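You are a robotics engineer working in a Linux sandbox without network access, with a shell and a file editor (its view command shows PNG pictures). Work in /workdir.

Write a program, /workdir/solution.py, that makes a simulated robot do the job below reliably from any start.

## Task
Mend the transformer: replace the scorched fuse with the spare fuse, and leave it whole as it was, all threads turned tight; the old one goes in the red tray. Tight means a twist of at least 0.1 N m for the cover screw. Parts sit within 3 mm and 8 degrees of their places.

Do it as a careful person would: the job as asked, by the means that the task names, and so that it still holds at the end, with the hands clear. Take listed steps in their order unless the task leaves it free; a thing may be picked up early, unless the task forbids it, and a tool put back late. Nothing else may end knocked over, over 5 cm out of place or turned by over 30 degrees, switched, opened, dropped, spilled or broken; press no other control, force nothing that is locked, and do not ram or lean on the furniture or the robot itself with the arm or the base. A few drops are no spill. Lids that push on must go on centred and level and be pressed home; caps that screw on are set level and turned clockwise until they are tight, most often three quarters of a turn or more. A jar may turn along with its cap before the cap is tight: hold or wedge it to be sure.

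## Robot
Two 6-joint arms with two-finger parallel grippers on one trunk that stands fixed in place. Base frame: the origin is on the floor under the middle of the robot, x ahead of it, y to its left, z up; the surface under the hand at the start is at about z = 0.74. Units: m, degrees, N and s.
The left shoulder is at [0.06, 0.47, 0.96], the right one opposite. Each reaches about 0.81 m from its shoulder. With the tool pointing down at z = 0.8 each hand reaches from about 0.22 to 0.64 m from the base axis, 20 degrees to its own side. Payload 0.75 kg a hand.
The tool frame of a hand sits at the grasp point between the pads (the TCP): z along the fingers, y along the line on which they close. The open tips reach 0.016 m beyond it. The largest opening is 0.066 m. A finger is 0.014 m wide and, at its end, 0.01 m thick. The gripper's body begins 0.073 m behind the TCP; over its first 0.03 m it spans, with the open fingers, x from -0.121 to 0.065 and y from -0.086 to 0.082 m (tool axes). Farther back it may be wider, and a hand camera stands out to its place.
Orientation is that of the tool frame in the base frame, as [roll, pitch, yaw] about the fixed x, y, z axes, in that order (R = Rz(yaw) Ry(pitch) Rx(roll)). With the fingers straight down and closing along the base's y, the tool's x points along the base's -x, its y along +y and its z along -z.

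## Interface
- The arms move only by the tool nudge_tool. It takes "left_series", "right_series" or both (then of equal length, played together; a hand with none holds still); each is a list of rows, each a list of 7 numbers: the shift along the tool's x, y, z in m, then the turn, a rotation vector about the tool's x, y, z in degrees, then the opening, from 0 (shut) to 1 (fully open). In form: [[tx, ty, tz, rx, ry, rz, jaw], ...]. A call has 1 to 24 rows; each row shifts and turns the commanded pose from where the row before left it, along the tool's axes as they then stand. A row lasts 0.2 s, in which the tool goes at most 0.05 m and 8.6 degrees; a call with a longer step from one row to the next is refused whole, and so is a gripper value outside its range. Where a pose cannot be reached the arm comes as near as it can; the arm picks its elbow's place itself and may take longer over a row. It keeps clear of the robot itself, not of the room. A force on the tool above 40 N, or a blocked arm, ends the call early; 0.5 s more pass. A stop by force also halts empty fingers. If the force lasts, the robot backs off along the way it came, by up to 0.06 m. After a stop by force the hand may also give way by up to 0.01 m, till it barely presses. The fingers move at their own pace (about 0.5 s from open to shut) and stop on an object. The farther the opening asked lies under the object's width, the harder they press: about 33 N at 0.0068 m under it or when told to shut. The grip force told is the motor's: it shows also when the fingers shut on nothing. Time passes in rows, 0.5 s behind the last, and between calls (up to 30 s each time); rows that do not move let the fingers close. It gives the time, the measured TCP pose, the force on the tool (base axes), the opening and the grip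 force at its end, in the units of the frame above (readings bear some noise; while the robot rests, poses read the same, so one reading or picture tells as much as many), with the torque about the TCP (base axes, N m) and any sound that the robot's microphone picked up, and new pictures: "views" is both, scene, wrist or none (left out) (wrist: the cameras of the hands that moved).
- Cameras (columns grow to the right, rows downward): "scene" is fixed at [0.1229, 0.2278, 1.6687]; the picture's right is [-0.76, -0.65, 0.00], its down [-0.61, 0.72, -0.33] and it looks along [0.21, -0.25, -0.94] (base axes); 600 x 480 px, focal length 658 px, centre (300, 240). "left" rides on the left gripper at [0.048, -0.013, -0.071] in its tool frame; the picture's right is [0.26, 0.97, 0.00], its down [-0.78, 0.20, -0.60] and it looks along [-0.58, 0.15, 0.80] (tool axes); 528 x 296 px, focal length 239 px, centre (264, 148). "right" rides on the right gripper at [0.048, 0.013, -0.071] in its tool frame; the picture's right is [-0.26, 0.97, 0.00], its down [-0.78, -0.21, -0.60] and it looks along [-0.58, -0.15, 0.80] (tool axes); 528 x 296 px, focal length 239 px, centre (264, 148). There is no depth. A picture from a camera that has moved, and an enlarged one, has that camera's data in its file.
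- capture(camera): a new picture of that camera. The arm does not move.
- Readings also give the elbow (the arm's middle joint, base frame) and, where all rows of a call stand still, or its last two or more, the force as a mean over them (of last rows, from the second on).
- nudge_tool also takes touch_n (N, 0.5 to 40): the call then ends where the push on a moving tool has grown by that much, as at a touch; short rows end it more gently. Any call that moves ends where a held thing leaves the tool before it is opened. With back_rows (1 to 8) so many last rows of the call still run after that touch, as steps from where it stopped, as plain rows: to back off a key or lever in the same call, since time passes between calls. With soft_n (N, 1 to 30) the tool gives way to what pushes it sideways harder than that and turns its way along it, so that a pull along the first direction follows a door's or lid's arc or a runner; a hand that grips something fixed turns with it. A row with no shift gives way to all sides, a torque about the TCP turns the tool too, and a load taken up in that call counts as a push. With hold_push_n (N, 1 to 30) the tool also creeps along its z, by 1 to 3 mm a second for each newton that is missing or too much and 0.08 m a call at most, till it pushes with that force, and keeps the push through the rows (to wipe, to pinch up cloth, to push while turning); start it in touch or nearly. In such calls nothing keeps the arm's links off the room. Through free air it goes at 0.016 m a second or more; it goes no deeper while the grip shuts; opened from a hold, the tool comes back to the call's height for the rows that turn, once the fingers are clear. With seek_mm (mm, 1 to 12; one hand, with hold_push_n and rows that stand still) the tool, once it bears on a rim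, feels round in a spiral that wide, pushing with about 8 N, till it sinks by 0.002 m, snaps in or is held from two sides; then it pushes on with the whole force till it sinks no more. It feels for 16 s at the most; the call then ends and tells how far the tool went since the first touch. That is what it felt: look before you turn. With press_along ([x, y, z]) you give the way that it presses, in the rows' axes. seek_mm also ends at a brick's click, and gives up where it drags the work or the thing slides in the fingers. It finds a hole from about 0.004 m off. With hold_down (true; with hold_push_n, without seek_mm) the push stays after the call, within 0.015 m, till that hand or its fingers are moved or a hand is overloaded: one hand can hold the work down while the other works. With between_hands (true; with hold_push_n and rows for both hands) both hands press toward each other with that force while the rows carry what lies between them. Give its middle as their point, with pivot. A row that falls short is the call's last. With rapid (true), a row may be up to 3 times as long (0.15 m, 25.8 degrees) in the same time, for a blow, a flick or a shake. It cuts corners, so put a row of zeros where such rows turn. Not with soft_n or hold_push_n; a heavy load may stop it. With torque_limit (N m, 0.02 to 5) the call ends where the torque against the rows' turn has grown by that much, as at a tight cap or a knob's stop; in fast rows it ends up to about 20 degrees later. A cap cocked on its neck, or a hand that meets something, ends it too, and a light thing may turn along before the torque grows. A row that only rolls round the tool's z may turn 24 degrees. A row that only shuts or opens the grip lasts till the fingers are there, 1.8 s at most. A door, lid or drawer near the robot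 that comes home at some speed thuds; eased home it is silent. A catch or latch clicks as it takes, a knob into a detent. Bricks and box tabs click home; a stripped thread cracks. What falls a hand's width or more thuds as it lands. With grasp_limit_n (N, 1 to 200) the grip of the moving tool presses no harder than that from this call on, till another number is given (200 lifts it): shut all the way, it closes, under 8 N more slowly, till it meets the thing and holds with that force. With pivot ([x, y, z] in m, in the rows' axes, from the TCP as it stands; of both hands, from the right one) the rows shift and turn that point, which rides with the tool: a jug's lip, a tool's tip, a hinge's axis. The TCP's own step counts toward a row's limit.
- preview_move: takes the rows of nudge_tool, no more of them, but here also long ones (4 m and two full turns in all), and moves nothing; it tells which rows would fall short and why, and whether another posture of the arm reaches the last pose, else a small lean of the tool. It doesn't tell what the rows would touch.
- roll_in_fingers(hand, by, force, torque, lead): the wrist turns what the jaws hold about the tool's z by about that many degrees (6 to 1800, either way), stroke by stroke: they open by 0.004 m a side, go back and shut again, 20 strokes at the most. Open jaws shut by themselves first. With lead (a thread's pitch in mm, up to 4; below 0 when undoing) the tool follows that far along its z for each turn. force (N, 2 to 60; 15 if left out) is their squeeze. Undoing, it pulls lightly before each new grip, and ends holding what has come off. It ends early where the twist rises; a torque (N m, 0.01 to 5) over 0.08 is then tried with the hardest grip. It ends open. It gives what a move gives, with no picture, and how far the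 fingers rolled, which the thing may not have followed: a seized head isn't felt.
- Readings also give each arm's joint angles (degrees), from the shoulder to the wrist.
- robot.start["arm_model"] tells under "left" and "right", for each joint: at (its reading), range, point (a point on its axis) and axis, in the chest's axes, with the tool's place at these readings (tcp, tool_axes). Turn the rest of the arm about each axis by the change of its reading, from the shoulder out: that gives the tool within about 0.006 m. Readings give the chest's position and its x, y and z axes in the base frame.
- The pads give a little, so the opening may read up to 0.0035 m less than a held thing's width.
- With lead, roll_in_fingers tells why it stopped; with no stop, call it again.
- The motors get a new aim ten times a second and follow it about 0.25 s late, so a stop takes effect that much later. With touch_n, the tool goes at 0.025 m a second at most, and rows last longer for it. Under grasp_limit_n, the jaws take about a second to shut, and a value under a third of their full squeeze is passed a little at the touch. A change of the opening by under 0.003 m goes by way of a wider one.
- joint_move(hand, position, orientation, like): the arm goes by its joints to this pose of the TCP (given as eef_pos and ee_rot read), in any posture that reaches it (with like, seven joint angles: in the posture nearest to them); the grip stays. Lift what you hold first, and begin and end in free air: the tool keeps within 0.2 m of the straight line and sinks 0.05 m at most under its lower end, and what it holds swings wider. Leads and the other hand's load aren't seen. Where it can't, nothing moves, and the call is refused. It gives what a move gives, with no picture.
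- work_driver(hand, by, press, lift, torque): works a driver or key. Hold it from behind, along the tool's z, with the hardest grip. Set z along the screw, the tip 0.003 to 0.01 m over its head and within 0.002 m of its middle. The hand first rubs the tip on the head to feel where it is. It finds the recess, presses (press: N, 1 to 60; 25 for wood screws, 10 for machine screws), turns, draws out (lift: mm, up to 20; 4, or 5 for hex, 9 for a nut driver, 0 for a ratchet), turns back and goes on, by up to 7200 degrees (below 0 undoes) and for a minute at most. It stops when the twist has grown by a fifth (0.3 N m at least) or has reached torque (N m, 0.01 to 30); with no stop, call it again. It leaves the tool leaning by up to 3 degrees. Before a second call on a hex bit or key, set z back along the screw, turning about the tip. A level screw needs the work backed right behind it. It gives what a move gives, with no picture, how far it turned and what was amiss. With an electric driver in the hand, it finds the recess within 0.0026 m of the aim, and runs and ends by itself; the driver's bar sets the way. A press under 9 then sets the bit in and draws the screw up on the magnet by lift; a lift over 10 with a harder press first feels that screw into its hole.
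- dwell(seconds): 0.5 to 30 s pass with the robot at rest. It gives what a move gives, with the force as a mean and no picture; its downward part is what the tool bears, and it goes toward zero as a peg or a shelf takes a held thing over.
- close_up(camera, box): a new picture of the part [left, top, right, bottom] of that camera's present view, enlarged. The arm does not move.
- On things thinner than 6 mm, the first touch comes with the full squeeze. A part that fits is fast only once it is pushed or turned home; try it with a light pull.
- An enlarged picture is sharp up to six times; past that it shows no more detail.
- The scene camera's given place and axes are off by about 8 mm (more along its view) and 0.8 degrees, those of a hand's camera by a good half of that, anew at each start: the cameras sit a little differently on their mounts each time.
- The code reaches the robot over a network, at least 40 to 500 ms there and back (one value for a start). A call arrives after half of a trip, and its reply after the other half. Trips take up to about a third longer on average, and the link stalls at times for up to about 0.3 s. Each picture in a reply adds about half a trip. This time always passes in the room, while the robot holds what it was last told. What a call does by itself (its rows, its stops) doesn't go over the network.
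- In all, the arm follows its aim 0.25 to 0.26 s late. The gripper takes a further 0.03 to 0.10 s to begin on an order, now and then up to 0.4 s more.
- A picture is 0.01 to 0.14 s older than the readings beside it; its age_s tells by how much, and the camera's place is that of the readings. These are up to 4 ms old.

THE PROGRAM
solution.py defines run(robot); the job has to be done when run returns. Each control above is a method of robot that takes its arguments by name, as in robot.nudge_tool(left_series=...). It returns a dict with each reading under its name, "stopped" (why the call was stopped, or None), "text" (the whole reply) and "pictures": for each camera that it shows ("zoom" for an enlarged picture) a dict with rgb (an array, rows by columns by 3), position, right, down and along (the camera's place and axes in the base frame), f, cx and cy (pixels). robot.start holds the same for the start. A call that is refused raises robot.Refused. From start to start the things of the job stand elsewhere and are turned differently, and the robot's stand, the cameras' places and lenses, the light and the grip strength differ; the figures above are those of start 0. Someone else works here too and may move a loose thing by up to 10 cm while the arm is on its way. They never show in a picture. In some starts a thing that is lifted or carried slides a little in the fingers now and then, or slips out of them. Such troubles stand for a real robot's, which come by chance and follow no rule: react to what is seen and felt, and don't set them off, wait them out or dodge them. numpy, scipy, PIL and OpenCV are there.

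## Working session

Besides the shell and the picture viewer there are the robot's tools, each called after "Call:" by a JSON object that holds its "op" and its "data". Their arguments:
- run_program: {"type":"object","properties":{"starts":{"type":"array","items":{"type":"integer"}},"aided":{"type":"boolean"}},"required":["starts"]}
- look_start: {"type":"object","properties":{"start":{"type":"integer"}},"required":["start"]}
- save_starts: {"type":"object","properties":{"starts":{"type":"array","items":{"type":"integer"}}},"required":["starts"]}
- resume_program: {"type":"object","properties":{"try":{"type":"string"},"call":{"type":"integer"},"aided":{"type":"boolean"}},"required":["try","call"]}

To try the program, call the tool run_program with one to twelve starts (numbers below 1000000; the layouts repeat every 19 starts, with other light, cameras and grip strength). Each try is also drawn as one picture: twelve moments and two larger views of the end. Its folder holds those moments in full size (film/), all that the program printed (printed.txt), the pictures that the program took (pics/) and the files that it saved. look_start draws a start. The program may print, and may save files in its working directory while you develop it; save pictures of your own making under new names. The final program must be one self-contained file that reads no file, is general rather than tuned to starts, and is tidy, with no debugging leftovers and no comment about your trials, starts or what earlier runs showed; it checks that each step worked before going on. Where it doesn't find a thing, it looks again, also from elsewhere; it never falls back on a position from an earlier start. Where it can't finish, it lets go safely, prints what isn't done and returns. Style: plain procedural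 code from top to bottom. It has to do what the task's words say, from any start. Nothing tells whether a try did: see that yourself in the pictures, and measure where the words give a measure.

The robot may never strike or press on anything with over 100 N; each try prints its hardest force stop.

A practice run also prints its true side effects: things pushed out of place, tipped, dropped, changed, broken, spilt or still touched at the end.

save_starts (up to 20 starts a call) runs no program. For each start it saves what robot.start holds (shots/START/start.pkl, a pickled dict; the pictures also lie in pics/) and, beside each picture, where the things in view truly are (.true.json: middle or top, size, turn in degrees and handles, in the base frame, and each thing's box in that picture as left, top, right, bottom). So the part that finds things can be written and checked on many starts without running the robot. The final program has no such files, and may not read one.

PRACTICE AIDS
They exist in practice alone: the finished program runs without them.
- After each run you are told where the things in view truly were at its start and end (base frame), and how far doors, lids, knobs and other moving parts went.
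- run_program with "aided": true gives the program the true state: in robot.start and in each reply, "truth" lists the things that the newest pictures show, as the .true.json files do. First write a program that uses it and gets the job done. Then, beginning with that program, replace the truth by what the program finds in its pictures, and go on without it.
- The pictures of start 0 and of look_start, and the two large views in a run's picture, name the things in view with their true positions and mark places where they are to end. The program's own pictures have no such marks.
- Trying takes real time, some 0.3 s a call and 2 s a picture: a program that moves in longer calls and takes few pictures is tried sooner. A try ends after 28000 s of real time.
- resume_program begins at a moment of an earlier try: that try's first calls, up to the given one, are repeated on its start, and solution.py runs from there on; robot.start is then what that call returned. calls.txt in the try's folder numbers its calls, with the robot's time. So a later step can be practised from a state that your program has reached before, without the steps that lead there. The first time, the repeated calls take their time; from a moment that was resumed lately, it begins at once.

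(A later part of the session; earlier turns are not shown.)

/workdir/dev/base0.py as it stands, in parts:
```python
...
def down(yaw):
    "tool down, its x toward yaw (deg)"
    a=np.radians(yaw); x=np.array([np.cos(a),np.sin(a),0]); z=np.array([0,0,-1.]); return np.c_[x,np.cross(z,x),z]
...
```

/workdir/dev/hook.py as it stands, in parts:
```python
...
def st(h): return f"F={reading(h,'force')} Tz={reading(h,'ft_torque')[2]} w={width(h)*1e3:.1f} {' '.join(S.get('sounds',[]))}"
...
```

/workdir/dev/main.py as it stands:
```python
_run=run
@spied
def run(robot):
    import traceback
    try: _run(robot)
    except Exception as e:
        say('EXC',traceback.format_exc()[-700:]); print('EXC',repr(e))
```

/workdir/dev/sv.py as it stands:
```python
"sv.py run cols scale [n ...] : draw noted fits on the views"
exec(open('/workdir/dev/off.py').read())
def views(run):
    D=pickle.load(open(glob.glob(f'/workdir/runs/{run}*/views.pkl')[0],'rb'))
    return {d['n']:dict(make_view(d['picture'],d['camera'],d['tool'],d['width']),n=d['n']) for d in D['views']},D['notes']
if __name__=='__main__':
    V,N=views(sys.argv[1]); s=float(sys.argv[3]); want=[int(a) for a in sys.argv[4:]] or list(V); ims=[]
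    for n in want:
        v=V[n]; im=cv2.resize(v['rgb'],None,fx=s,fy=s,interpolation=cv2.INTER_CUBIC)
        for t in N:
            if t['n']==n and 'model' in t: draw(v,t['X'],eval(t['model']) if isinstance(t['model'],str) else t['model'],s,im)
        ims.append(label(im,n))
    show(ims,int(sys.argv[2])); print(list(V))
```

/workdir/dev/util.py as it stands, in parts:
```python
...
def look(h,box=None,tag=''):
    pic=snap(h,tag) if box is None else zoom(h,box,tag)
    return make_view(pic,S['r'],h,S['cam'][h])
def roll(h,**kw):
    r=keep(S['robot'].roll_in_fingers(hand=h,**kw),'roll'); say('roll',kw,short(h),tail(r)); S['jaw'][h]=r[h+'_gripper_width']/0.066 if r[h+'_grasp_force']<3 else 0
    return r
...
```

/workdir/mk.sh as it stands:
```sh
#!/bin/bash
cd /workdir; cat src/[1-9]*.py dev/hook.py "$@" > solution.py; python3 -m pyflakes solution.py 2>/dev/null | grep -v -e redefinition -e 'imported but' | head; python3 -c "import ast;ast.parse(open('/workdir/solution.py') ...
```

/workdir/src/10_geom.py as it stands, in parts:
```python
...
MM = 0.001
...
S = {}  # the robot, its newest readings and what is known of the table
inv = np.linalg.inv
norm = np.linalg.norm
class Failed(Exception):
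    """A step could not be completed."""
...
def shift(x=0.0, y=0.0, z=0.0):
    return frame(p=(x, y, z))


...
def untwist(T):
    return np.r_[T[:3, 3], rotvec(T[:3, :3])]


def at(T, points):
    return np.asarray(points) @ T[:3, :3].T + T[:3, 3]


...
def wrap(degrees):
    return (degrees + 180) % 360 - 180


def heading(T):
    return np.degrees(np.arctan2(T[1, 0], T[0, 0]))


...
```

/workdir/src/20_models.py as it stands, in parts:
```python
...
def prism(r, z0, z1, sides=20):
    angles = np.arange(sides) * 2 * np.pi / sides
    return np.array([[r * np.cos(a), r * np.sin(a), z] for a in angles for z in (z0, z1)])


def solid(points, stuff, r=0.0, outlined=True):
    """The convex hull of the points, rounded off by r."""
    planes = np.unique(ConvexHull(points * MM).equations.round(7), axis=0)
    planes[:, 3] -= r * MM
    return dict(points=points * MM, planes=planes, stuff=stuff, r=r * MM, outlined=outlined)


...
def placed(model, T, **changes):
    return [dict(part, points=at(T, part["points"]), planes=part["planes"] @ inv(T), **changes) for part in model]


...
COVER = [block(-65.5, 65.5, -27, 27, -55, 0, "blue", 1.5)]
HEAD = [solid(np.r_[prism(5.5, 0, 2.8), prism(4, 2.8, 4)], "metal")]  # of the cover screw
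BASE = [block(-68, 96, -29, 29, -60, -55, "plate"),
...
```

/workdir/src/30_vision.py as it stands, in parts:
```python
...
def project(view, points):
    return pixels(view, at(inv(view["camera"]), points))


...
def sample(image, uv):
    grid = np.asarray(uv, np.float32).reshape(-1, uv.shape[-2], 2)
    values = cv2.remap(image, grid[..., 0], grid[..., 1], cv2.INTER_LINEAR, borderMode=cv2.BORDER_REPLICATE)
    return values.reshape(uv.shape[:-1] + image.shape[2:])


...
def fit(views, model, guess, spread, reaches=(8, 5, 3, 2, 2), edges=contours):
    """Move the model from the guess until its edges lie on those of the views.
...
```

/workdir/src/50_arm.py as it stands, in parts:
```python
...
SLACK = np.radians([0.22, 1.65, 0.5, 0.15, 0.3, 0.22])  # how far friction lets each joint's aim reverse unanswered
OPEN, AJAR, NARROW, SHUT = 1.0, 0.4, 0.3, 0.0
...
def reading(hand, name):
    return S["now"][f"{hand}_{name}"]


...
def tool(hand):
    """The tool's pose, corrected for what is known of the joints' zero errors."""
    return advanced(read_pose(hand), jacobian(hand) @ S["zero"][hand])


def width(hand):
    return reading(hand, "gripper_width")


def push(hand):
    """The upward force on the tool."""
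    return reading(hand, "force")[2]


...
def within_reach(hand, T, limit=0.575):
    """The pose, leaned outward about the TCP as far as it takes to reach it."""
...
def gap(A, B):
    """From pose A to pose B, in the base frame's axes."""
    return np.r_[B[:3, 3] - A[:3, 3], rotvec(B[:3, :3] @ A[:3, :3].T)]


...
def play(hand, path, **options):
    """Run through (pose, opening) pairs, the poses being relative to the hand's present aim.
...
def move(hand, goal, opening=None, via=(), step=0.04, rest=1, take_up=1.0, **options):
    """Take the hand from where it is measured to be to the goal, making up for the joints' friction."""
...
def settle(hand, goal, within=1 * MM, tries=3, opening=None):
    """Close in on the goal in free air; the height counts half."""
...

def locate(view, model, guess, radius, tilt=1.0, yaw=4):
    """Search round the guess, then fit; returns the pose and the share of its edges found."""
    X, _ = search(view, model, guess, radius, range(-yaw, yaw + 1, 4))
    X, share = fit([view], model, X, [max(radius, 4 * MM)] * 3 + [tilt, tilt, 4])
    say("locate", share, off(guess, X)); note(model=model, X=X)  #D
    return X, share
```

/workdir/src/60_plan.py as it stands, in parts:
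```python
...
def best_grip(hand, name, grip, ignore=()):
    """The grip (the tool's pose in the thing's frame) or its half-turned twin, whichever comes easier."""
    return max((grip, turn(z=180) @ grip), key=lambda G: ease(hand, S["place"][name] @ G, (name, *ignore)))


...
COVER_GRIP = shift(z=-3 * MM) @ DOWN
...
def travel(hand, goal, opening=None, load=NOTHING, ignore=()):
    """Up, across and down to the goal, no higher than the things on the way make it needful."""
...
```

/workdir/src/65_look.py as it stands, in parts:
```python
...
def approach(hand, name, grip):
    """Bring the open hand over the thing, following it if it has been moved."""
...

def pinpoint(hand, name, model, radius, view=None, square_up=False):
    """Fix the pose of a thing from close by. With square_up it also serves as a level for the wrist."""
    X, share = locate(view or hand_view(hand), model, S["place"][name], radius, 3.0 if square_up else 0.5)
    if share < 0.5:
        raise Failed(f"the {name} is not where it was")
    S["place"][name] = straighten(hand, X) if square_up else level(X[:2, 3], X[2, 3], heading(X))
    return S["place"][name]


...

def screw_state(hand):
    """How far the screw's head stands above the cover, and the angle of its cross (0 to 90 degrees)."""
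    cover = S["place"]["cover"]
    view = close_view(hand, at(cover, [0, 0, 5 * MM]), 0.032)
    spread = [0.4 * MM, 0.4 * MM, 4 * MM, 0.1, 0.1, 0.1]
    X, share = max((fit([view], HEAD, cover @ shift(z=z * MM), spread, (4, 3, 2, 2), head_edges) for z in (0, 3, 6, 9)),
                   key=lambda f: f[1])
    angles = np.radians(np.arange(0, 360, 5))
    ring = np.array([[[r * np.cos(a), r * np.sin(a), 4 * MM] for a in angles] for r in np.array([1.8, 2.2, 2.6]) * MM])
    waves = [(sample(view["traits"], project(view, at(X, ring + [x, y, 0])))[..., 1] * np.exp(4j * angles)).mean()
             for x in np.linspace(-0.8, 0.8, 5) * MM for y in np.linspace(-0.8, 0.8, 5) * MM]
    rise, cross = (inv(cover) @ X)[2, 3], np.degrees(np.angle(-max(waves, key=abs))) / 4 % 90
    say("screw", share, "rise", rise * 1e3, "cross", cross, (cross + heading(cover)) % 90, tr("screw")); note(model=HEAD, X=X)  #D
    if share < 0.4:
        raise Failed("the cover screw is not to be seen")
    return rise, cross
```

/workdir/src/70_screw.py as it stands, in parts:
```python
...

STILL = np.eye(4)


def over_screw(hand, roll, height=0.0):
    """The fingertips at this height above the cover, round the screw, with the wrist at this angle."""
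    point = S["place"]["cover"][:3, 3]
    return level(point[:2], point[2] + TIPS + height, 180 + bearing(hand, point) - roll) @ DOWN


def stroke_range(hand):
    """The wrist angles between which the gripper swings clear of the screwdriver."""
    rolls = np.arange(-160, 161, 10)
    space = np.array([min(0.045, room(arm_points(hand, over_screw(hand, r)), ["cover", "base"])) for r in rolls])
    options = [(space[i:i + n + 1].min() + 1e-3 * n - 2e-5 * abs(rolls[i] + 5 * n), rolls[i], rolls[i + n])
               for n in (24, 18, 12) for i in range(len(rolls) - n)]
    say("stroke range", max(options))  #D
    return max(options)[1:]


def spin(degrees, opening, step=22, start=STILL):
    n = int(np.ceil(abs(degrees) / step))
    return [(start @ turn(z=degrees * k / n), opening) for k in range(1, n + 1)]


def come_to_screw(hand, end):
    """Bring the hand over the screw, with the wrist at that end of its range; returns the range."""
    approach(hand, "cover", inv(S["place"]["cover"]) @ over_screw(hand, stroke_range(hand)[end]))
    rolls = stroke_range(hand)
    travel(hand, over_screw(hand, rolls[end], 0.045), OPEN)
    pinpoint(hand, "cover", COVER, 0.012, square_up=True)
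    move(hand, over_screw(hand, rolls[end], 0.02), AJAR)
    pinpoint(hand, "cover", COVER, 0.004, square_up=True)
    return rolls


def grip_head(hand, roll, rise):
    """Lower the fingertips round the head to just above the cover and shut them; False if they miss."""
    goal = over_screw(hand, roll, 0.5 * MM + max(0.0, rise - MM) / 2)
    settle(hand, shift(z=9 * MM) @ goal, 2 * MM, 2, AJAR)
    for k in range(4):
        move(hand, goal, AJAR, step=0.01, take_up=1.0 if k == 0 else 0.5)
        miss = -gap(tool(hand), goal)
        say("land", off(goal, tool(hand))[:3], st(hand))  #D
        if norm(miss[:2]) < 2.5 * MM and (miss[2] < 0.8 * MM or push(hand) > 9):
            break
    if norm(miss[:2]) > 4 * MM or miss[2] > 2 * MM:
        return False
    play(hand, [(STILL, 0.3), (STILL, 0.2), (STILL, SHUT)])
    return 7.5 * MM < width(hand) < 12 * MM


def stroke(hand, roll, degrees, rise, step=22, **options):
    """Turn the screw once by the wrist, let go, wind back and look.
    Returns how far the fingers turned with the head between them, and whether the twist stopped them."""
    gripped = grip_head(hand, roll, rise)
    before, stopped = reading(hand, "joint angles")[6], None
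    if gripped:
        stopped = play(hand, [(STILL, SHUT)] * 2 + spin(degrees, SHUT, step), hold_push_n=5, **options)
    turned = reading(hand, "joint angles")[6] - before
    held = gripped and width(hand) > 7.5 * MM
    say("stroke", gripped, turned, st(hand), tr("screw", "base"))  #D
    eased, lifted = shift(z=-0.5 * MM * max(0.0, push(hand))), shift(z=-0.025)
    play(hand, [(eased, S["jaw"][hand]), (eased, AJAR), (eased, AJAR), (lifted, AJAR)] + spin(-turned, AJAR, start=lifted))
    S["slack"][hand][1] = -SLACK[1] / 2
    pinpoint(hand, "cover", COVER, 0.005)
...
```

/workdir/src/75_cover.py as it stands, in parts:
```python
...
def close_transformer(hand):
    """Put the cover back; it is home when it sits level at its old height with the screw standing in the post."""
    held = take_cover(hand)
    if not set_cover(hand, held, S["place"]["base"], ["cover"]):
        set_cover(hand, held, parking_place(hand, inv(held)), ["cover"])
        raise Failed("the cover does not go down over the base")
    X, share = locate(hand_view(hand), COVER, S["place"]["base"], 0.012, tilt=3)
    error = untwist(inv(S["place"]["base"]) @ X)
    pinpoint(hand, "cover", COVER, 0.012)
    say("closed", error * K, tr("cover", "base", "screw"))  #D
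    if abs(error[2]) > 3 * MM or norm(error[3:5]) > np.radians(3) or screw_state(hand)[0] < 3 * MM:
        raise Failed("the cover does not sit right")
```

View /workdir/tmp/v.png

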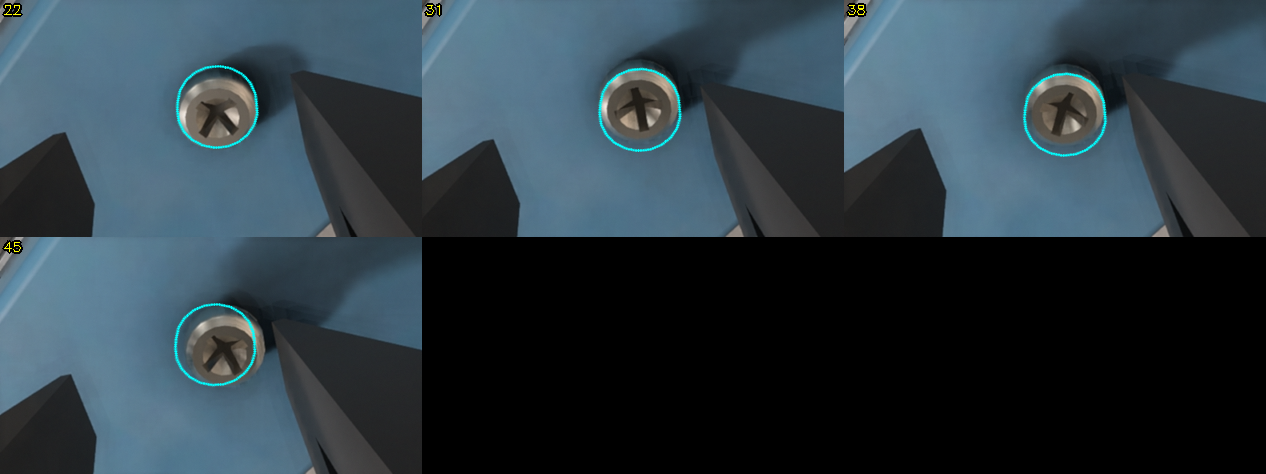

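```bash
cd /workdir && python3 dev/sv.py 027 2 1.3 21 30 37 44
```

```text
[5, 9, 14, 17, 19, 21, 22, 30, 31, 37, 38, 44, 45]
```

View /workdir/tmp/v.png

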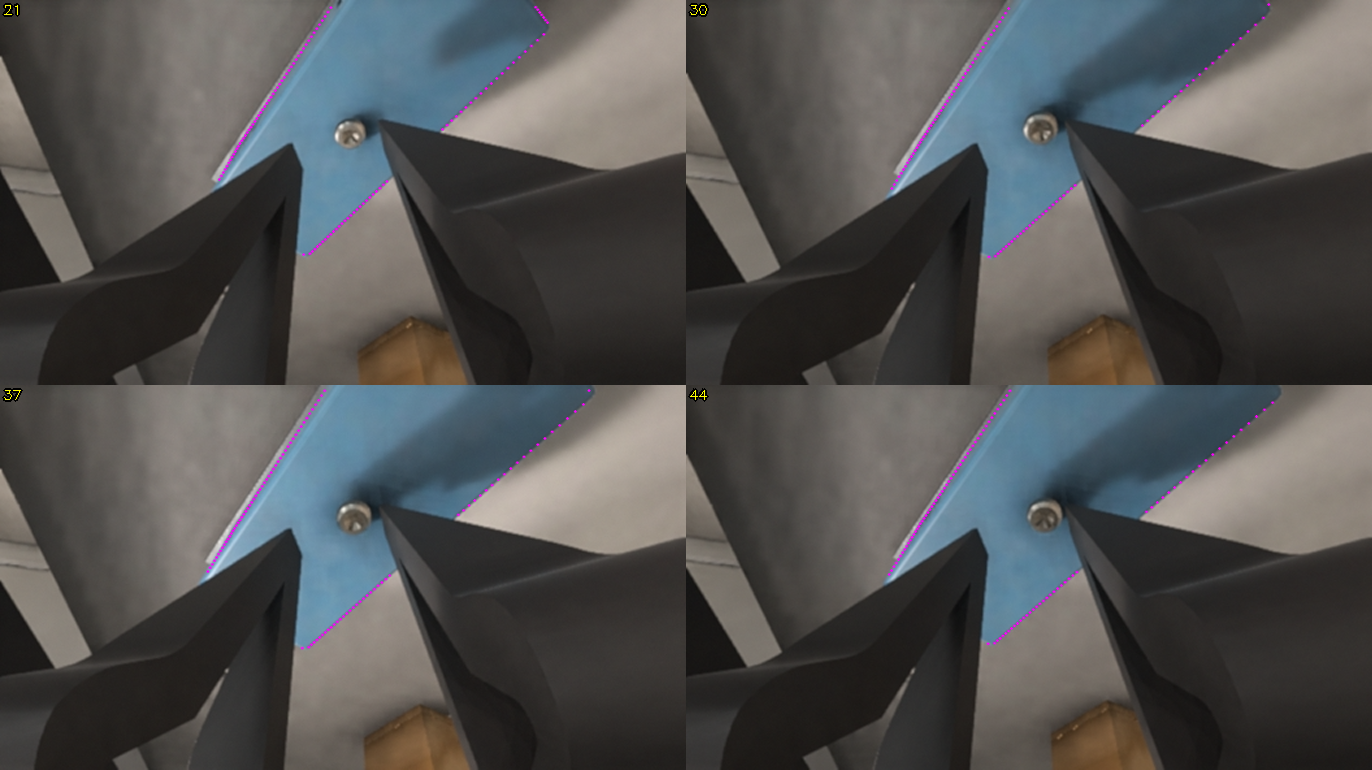

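```bash
cd /workdir && python3 - <<'E'
s=open('src/20_models.py').read()
s=s.replace('''HEAD = [solid(np.r_[prism(5.5, 0, 2.8), prism(4, 2.8, 4)], "metal")]  # of the cover screw''','''HEAD = [solid(np.r_[prism(5.5, 2.2, 2.8), prism(4, 2.8, 4)], "metal")]  # of the cover screw, less its mirroring side''')
open('src/20_models.py','w').write(s)
s=open('src/65_look.py').read()
a=s.index('def screw_state')
s=s[:a]+'''def find_head(hand, rise):
    """An enlarged view of the screw's head, and where it shows there if taken to stand this high."""
    guess = S["place"]["cover"] @ shift(z=rise)
    view = close_view(hand, guess[:3, 3], 0.036)
    starts = [guess @ shift(x, y) for x in (-3 * MM, 0, 3 * MM) for y in (-3 * MM, 0, 3 * MM)]
    X, share = max((fit([view], HEAD, X, [3 * MM, 3 * MM, 2 * MM, 0.1, 0.1, 0.1], (5, 3, 2, 2), head_edges) for X in starts),
                   key=lambda f: f[1])
    note(model=HEAD, X=X)  #D
    if share < 0.4:
        raise Failed("the cover screw is not to be seen")
    return view, X


def cross_angle(hand, rise):
    """The angle of the cross in the screw's head against the cover, from 0 to 90 degrees."""
    view, X = find_head(hand, rise)
    angles = np.radians(np.arange(0, 360, 3))
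    star = np.array([[[r * np.cos(a), r * np.sin(a), 4 * MM] for a in angles] for r in np.arange(1.2, 2.9, 0.4) * MM])
    best = (-9.0, 0)
    for x in np.linspace(-0.6, 0.6, 5) * MM:
        for y in np.linspace(-0.6, 0.6, 5) * MM:
            light = np.log(sample(view["traits"], project(view, at(X, star + [x, y, 0])))[..., 1] + 0.05).mean(0)
            depth = np.minimum(np.roll(light, 11), np.roll(light, -11)) - light
            arms = sum(np.roll(depth, k) for k in (-2, -1, 0, 1, 2)).reshape(4, 30).mean(0)
            best = max(best, (arms.max(), 3 * arms.argmax()))
    say("cross", best[0], (best[1] + heading(X)) % 90, off(S["place"]["cover"] @ shift(z=rise), X)[:3], tr("screw"))  #D
    return best[1]


def screw_rise(hand):
    """How far the screw's head stands above the cover, seen from along the cover."""
    grip = best_grip(hand, "cover", COVER_GRIP, ["base"])
    travel(hand, within_reach(hand, S["place"]["cover"] @ shift(z=0.045) @ grip @ shift(x=0.045), 0.588), OPEN)
    cover = pinpoint(hand, "cover", COVER, 0.012, square_up=True)
    view, X = find_head(hand, 3 * MM)
    eye, top = (at(inv(cover), point) for point in (view["camera"][:3, 3], at(X, [0, 0, 3 * MM])))
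    ray = top - eye
    rise = eye[2] - ray[2] * (eye[:2] @ ray[:2]) / (ray[:2] @ ray[:2]) - 3 * MM
    say("rise", rise * 1e3, tr("screw", "cover"))  #D
    return rise


'''
open('src/65_look.py','w').write(s)
E
cat > tmp/cr.py <<'E'
exec(open('/workdir/dev/sv.py').read().split("if __name__")[0])
import re
def tr(*a): return ''
LOG=[]
def say(*a): LOG.append(a)
def note(**k): pass
def off(A,B): return (untwist(inv(A)@B)*K).round(1)
for run in ('023','024','025','027'):
    V,N=views(run); txt=open(glob.glob(f'/workdir/runs/{run}*/out.txt')[0]).read(); out=[]
    for m in re.finditer(r'^(\d+) t\d+ +(?:back|screw).*?screw \[\S+ \S+ (\S+)\] y(-?\d+)',txt,re.M):
        n=int(m[1]); X=[t for t in N if t['n']==n-1 and 'model' in t][0]['X']; S['place']=dict(cover=X)
        close_view=lambda *a:V[n]
        cross_angle('right',float(m[2])-0.796); a=LOG[-1]
        out.append(f"{wrap(4*(a[2]-int(m[3])))/4:.0f}({a[1]:.1f})")
    print(run,' '.join(out),a[3])
E
python3 tmp/cr.py
```

```text
023 -2(2.2) -1(1.3) 3(1.7) -0(2.2) 4(1.7) -1(1.5) 1(2.1) -2(1.7) -1(1.6) 6(1.8) 5(1.7) 8(2.1) [-0.  -2.1 -2.3]
024 -1(1.9) 4(1.8) 1(1.7) 2(1.9) -1(1.8) 2(1.8) [ 0.2 -2.  -2.5]Traceback (most recent call last):
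  File "/workdir/tmp/cr.py", line 13, in <module>
    cross_angle('right',float(m[2])-0.796); a=LOG[-1]
    ~~~~~~~~~~~^^^^^^^^^^^^^^^^^^^^^^^^^^^
  File "/workdir/src/65_look.py", line 96, in cross_angle
    view, X = find_head(hand, rise)
              ~~~~~~~~~^^^^^^^^^^^^
  File "/workdir/src/65_look.py", line 90, in find_head
    raise Failed("the cover screw is not to be seen")
Failed: the cover screw is not to be seen
```

```bash
cd /workdir && python3 - <<'E'
s=open('src/70_screw.py').read()
a=s.index('def come_to_screw')
s=s[:a].replace("for n in (24, 18, 12)","for n in (24, 21, 15, 12)")+'''def come_to_screw(hand, end):
    """Bring the hand over the screw, with the wrist at that end of its range; returns the range."""
    approach(hand, "cover", best_grip(hand, "cover", COVER_GRIP, ["base"]))
    S["rise"] = np.clip(screw_rise(hand), 0, THREAD)
    rolls = stroke_range(hand)
    travel(hand, over_screw(hand, rolls[end], 0.045), OPEN)
    pinpoint(hand, "cover", screwed_cover(), 0.012, square_up=True)
    pinpoint(hand, "cover", screwed_cover(), 0.004)
    move(hand, over_screw(hand, rolls[end], 0.016), AJAR)
    pinpoint(hand, "cover", screwed_cover(), 0.004, heave=0.5 * MM)
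    S["cross"] = cross_angle(hand, S["rise"])
    return rolls


def screwed_cover():
    return COVER + placed(HEAD, shift(z=S["rise"]))


def grip_head(hand, roll):
    """Lower the fingertips round the head to just above the cover and shut them; False if they miss."""
    goal = over_screw(hand, roll, 0.5 * MM + max(0.0, S["rise"] - 2 * MM) / 3)
    settle(hand, shift(z=9 * MM) @ goal, 2 * MM, 2, AJAR)
    for k in range(4):
        move(hand, goal, AJAR, step=0.01, take_up=1.0 if k == 0 else 0.5)
        miss = -gap(tool(hand), goal)
        say("land", off(goal, tool(hand))[:3], st(hand))  #D
        if norm(miss[:2]) < 2.5 * MM and (miss[2] < 0.8 * MM or push(hand) > 9):
            break
    if norm(miss[:2]) > 4 * MM or miss[2] > 2 * MM:
        return False
    play(hand, [(STILL, 0.3), (STILL, 0.2), (STILL, SHUT)])
    return 7.5 * MM < width(hand) < 12 * MM


def stroke(hand, roll, degrees, step=22, **options):
    """Turn the screw once by the wrist (clockwise above 0), let go, wind back and look. Returns how far the
    fingers turned with the head between them, how far its cross stayed behind, and whether the twist stopped them."""
    gripped = grip_head(hand, roll)
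    before, stopped = reading(hand, "joint angles")[6], None
    if gripped:
        stopped = play(hand, [(STILL, SHUT)] * 2 + spin(degrees, SHUT, step), hold_push_n=5, **options)
    turned = reading(hand, "joint angles")[6] - before
    held = gripped and width(hand) > 7.5 * MM
    say("stroke", gripped, turned, st(hand), tr("screw", "base"))  #D
    eased, lifted = shift(z=-0.5 * MM * max(0.0, push(hand))), shift(z=-0.028)
    play(hand, [(eased, S["jaw"][hand]), (eased, AJAR), (eased, AJAR), (lifted, AJAR)] + spin(-turned, AJAR, start=lifted))
    S["slack"][hand][1] = -SLACK[1] / 2
    S["place"]["base"] = pinpoint(hand, "cover", screwed_cover(), 0.006, heave=0.3 * MM)
    cross, S["cross"] = S["cross"], cross_angle(hand, S["rise"])
    lag = abs(wrap(4 * (cross - S["cross"] - turned))) / 4
    if held and lag < 20:
        S["rise"] = np.clip(S["rise"] - turned / 360 * PITCH, 0, THREAD)
    say("lag", lag, "rise", S["rise"] * 1e3)  #D
    return abs(turned) * held, lag, held and "torque" in (stopped or "")


def loosen_screw(hand):
    """Undo the screw until it is out of its thread; it stays standing in the cover's hole."""
    low, high = come_to_screw(hand, 1)
    left = max(THREAD - S["rise"], 2 * MM) / PITCH * 360 + 400
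    for _ in range(5000 // (high - low)):
        turned, lag, _ = stroke(hand, high, low - high)
        left -= turned * (lag < 20)
        if left < 0:
            break
    if screw_rise(hand) < THREAD - 1.5 * MM:
        raise Failed("the cover screw does not come loose")


def tighten_screw(hand):
    """Run the screw in until a twist beyond the one asked for is felt, it turns no more and its head is down."""
    low, high = come_to_screw(hand, 0)
    running, felt = True, False
    for _ in range(32):
        if running and S["rise"] > 1.2 * MM:
            turned, lag, _ = stroke(hand, low, high - low)
            running = S["rise"] > 3 * MM or (turned > 0 and lag < 20)
        elif not felt:
            felt = stroke(hand, low, 120, step=5.5, torque_limit=0.13)[2]
        else:
            turned, lag, _ = stroke(hand, low, 45, step=4)
            if turned > 40 and lag > 30:
                break
            felt = turned < 40 or lag > 8
    else:
        raise Failed("the cover screw does not get tight")
    if screw_rise(hand) > 2 * MM:
        raise Failed("the cover screw sticks before it is down")


'''
s=s.replace("STILL = np.eye(4)\n","STILL = np.eye(4)\nPITCH, THREAD = 1 * MM, 6 * MM  # the lead of a turn, and how far the screw goes into its post\n")
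open('src/70_screw.py','w').write(s)
s=open('src/65_look.py').read()
s=s.replace("view=None, square_up=False):","view=None, square_up=False, heave=4 * MM):").replace("radius, 3.0 if square_up else 0.5)","radius, 3.0 if square_up else 0.5, heave)")
open('src/65_look.py','w').write(s)
s=open('src/50_arm.py').read()
s=s.replace("def locate(view, model, guess, radius, tilt=1.0, yaw=4):","def locate(view, model, guess, radius, tilt=1.0, heave=4 * MM):")
s=s.replace("range(-yaw, yaw + 1, 4))","(-4, 0, 4))").replace("[max(radius, 4 * MM)] * 3 + [tilt, tilt, 4]","[max(radius, 4 * MM)] * 2 + [heave, tilt, tilt, 4]")
open('src/50_arm.py','w').write(s)
s=open('src/75_cover.py').read()
s=s.replace("screw_state(hand)[0] < 3 * MM","screw_rise(hand) < 3 * MM")
open('src/75_cover.py','w').write(s)
E
sed -i "s/traceback.format_exc()\[-700:\]/' < '.join(f'{f.name}:{f.lineno}' for f in traceback.extract_tb(e.__traceback__)[::-1]),repr(e)/" dev/main.py; ./mk.sh dev/main.py
```

```text
(no output)
```

Call:
{"op": "run_program", "data": {"starts": [4], "aided": true}}

```text
start 4: the program ran to its end; ended at 482 s after 293 calls; force stops 0; side effects: none; picture: runs/028_start4/film.png
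truly, at the start (base frame, m): transformer base middle [0.333, -0.075, 0.768], turned -119.0 degrees; blue transformer cover middle [0.34, -0.063, 0.772], turned -119.0 degrees; spare fuse middle [0.277, 0.166, 0.764], turned -92.0 degrees; cover screw middle [0.34, -0.063, 0.796], turned -119.0 degrees; red tray top [0.44, 0.13, 0.744], turned -90.0 degrees; wooden fuse rest middle [0.277, 0.148, 0.751], turned -92.0 degrees; orange screwdriver middle [0.452, -0.318, 0.85], turned -123.0 degrees; red tray middle [0.44, 0.13, 0.752], turned -90.0 degrees; wooden tool stand middle [0.455, -0.314, 0.773], turned -117.0 degrees
truly, at the end (base frame, m): transformer base middle [0.336, -0.086, 0.768], turned -111.0 degrees; blue transformer cover middle [0.449, -0.105, 0.767], turned -111.0 degrees; spare fuse middle [0.284, 0.042, 0.745], turned -34.0 degrees; cover screw middle [0.45, -0.105, 0.791], turned -21.0 degrees; scorched fuse middle [0.464, 0.16, 0.749], turned -103.0 degrees; red tray top [0.443, 0.128, 0.744], turned -90.0 degrees; orange screwdriver middle [0.452, -0.318, 0.85], turned -123.0 degrees; wooden tool stand middle [0.455, -0.314, 0.773], turned -117.0 degrees; wooden fuse rest middle [0.278, 0.148, 0.751], turned -92.0 degrees; red tray middle [0.443, 0.128, 0.752], turned -90.0 degrees
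EXC Failed('cannot get a good look at the spare')
```

```bash
cd /workdir; ls; wc -l src/*; cat mk.sh; cat dev/main.py; cat dev/lg.sh
```

```text
dev
mk.sh
pics
runs
shots
solution.py
src
start0
tmp
   81 src/10_geom.py
   63 src/20_models.py
  225 src/30_vision.py
   70 src/40_detect.py
  173 src/50_arm.py
  163 src/60_plan.py
  122 src/65_look.py
  117 src/70_screw.py
   89 src/75_cover.py
  215 src/80_fuse.py
   35 src/90_run.py
 1353 total
#!/bin/bash
cd /workdir; cat src/[1-9]*.py dev/hook.py "$@" > solution.py; python3 -m pyflakes solution.py 2>/dev/null | grep -v -e redefinition -e 'imported but' | head; python3 -c "import ast;ast.parse(open('/workdir/solution.py').read())"
_run=run
@spied
def run(robot):
    import traceback
    try: _run(robot)
    except Exception as e:
        say('EXC',' < '.join(f'{f.name}:{f.lineno}' for f in traceback.extract_tb(e.__traceback__)[::-1]),repr(e)); print('EXC',repr(e))
#!/bin/bash
# lg.sh run [grep pattern]
f=$(ls -d /workdir/runs/$1*/ | head -1)out.txt
grep -E "${2:-.}" $f | sed -E 's/ t0\]/]/g; s/ +/ /g; s/\[ /[/g; s/ \]/]/g; s/np.(float|int)64//g; s/STOPPED stopped in row/STOP/; s/; the commanded pose is now the measured one//; s/\(the readings are from after the stop\)//; s/([ \[-])0\./\1./g' | cut -c1-${3:-200}
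```

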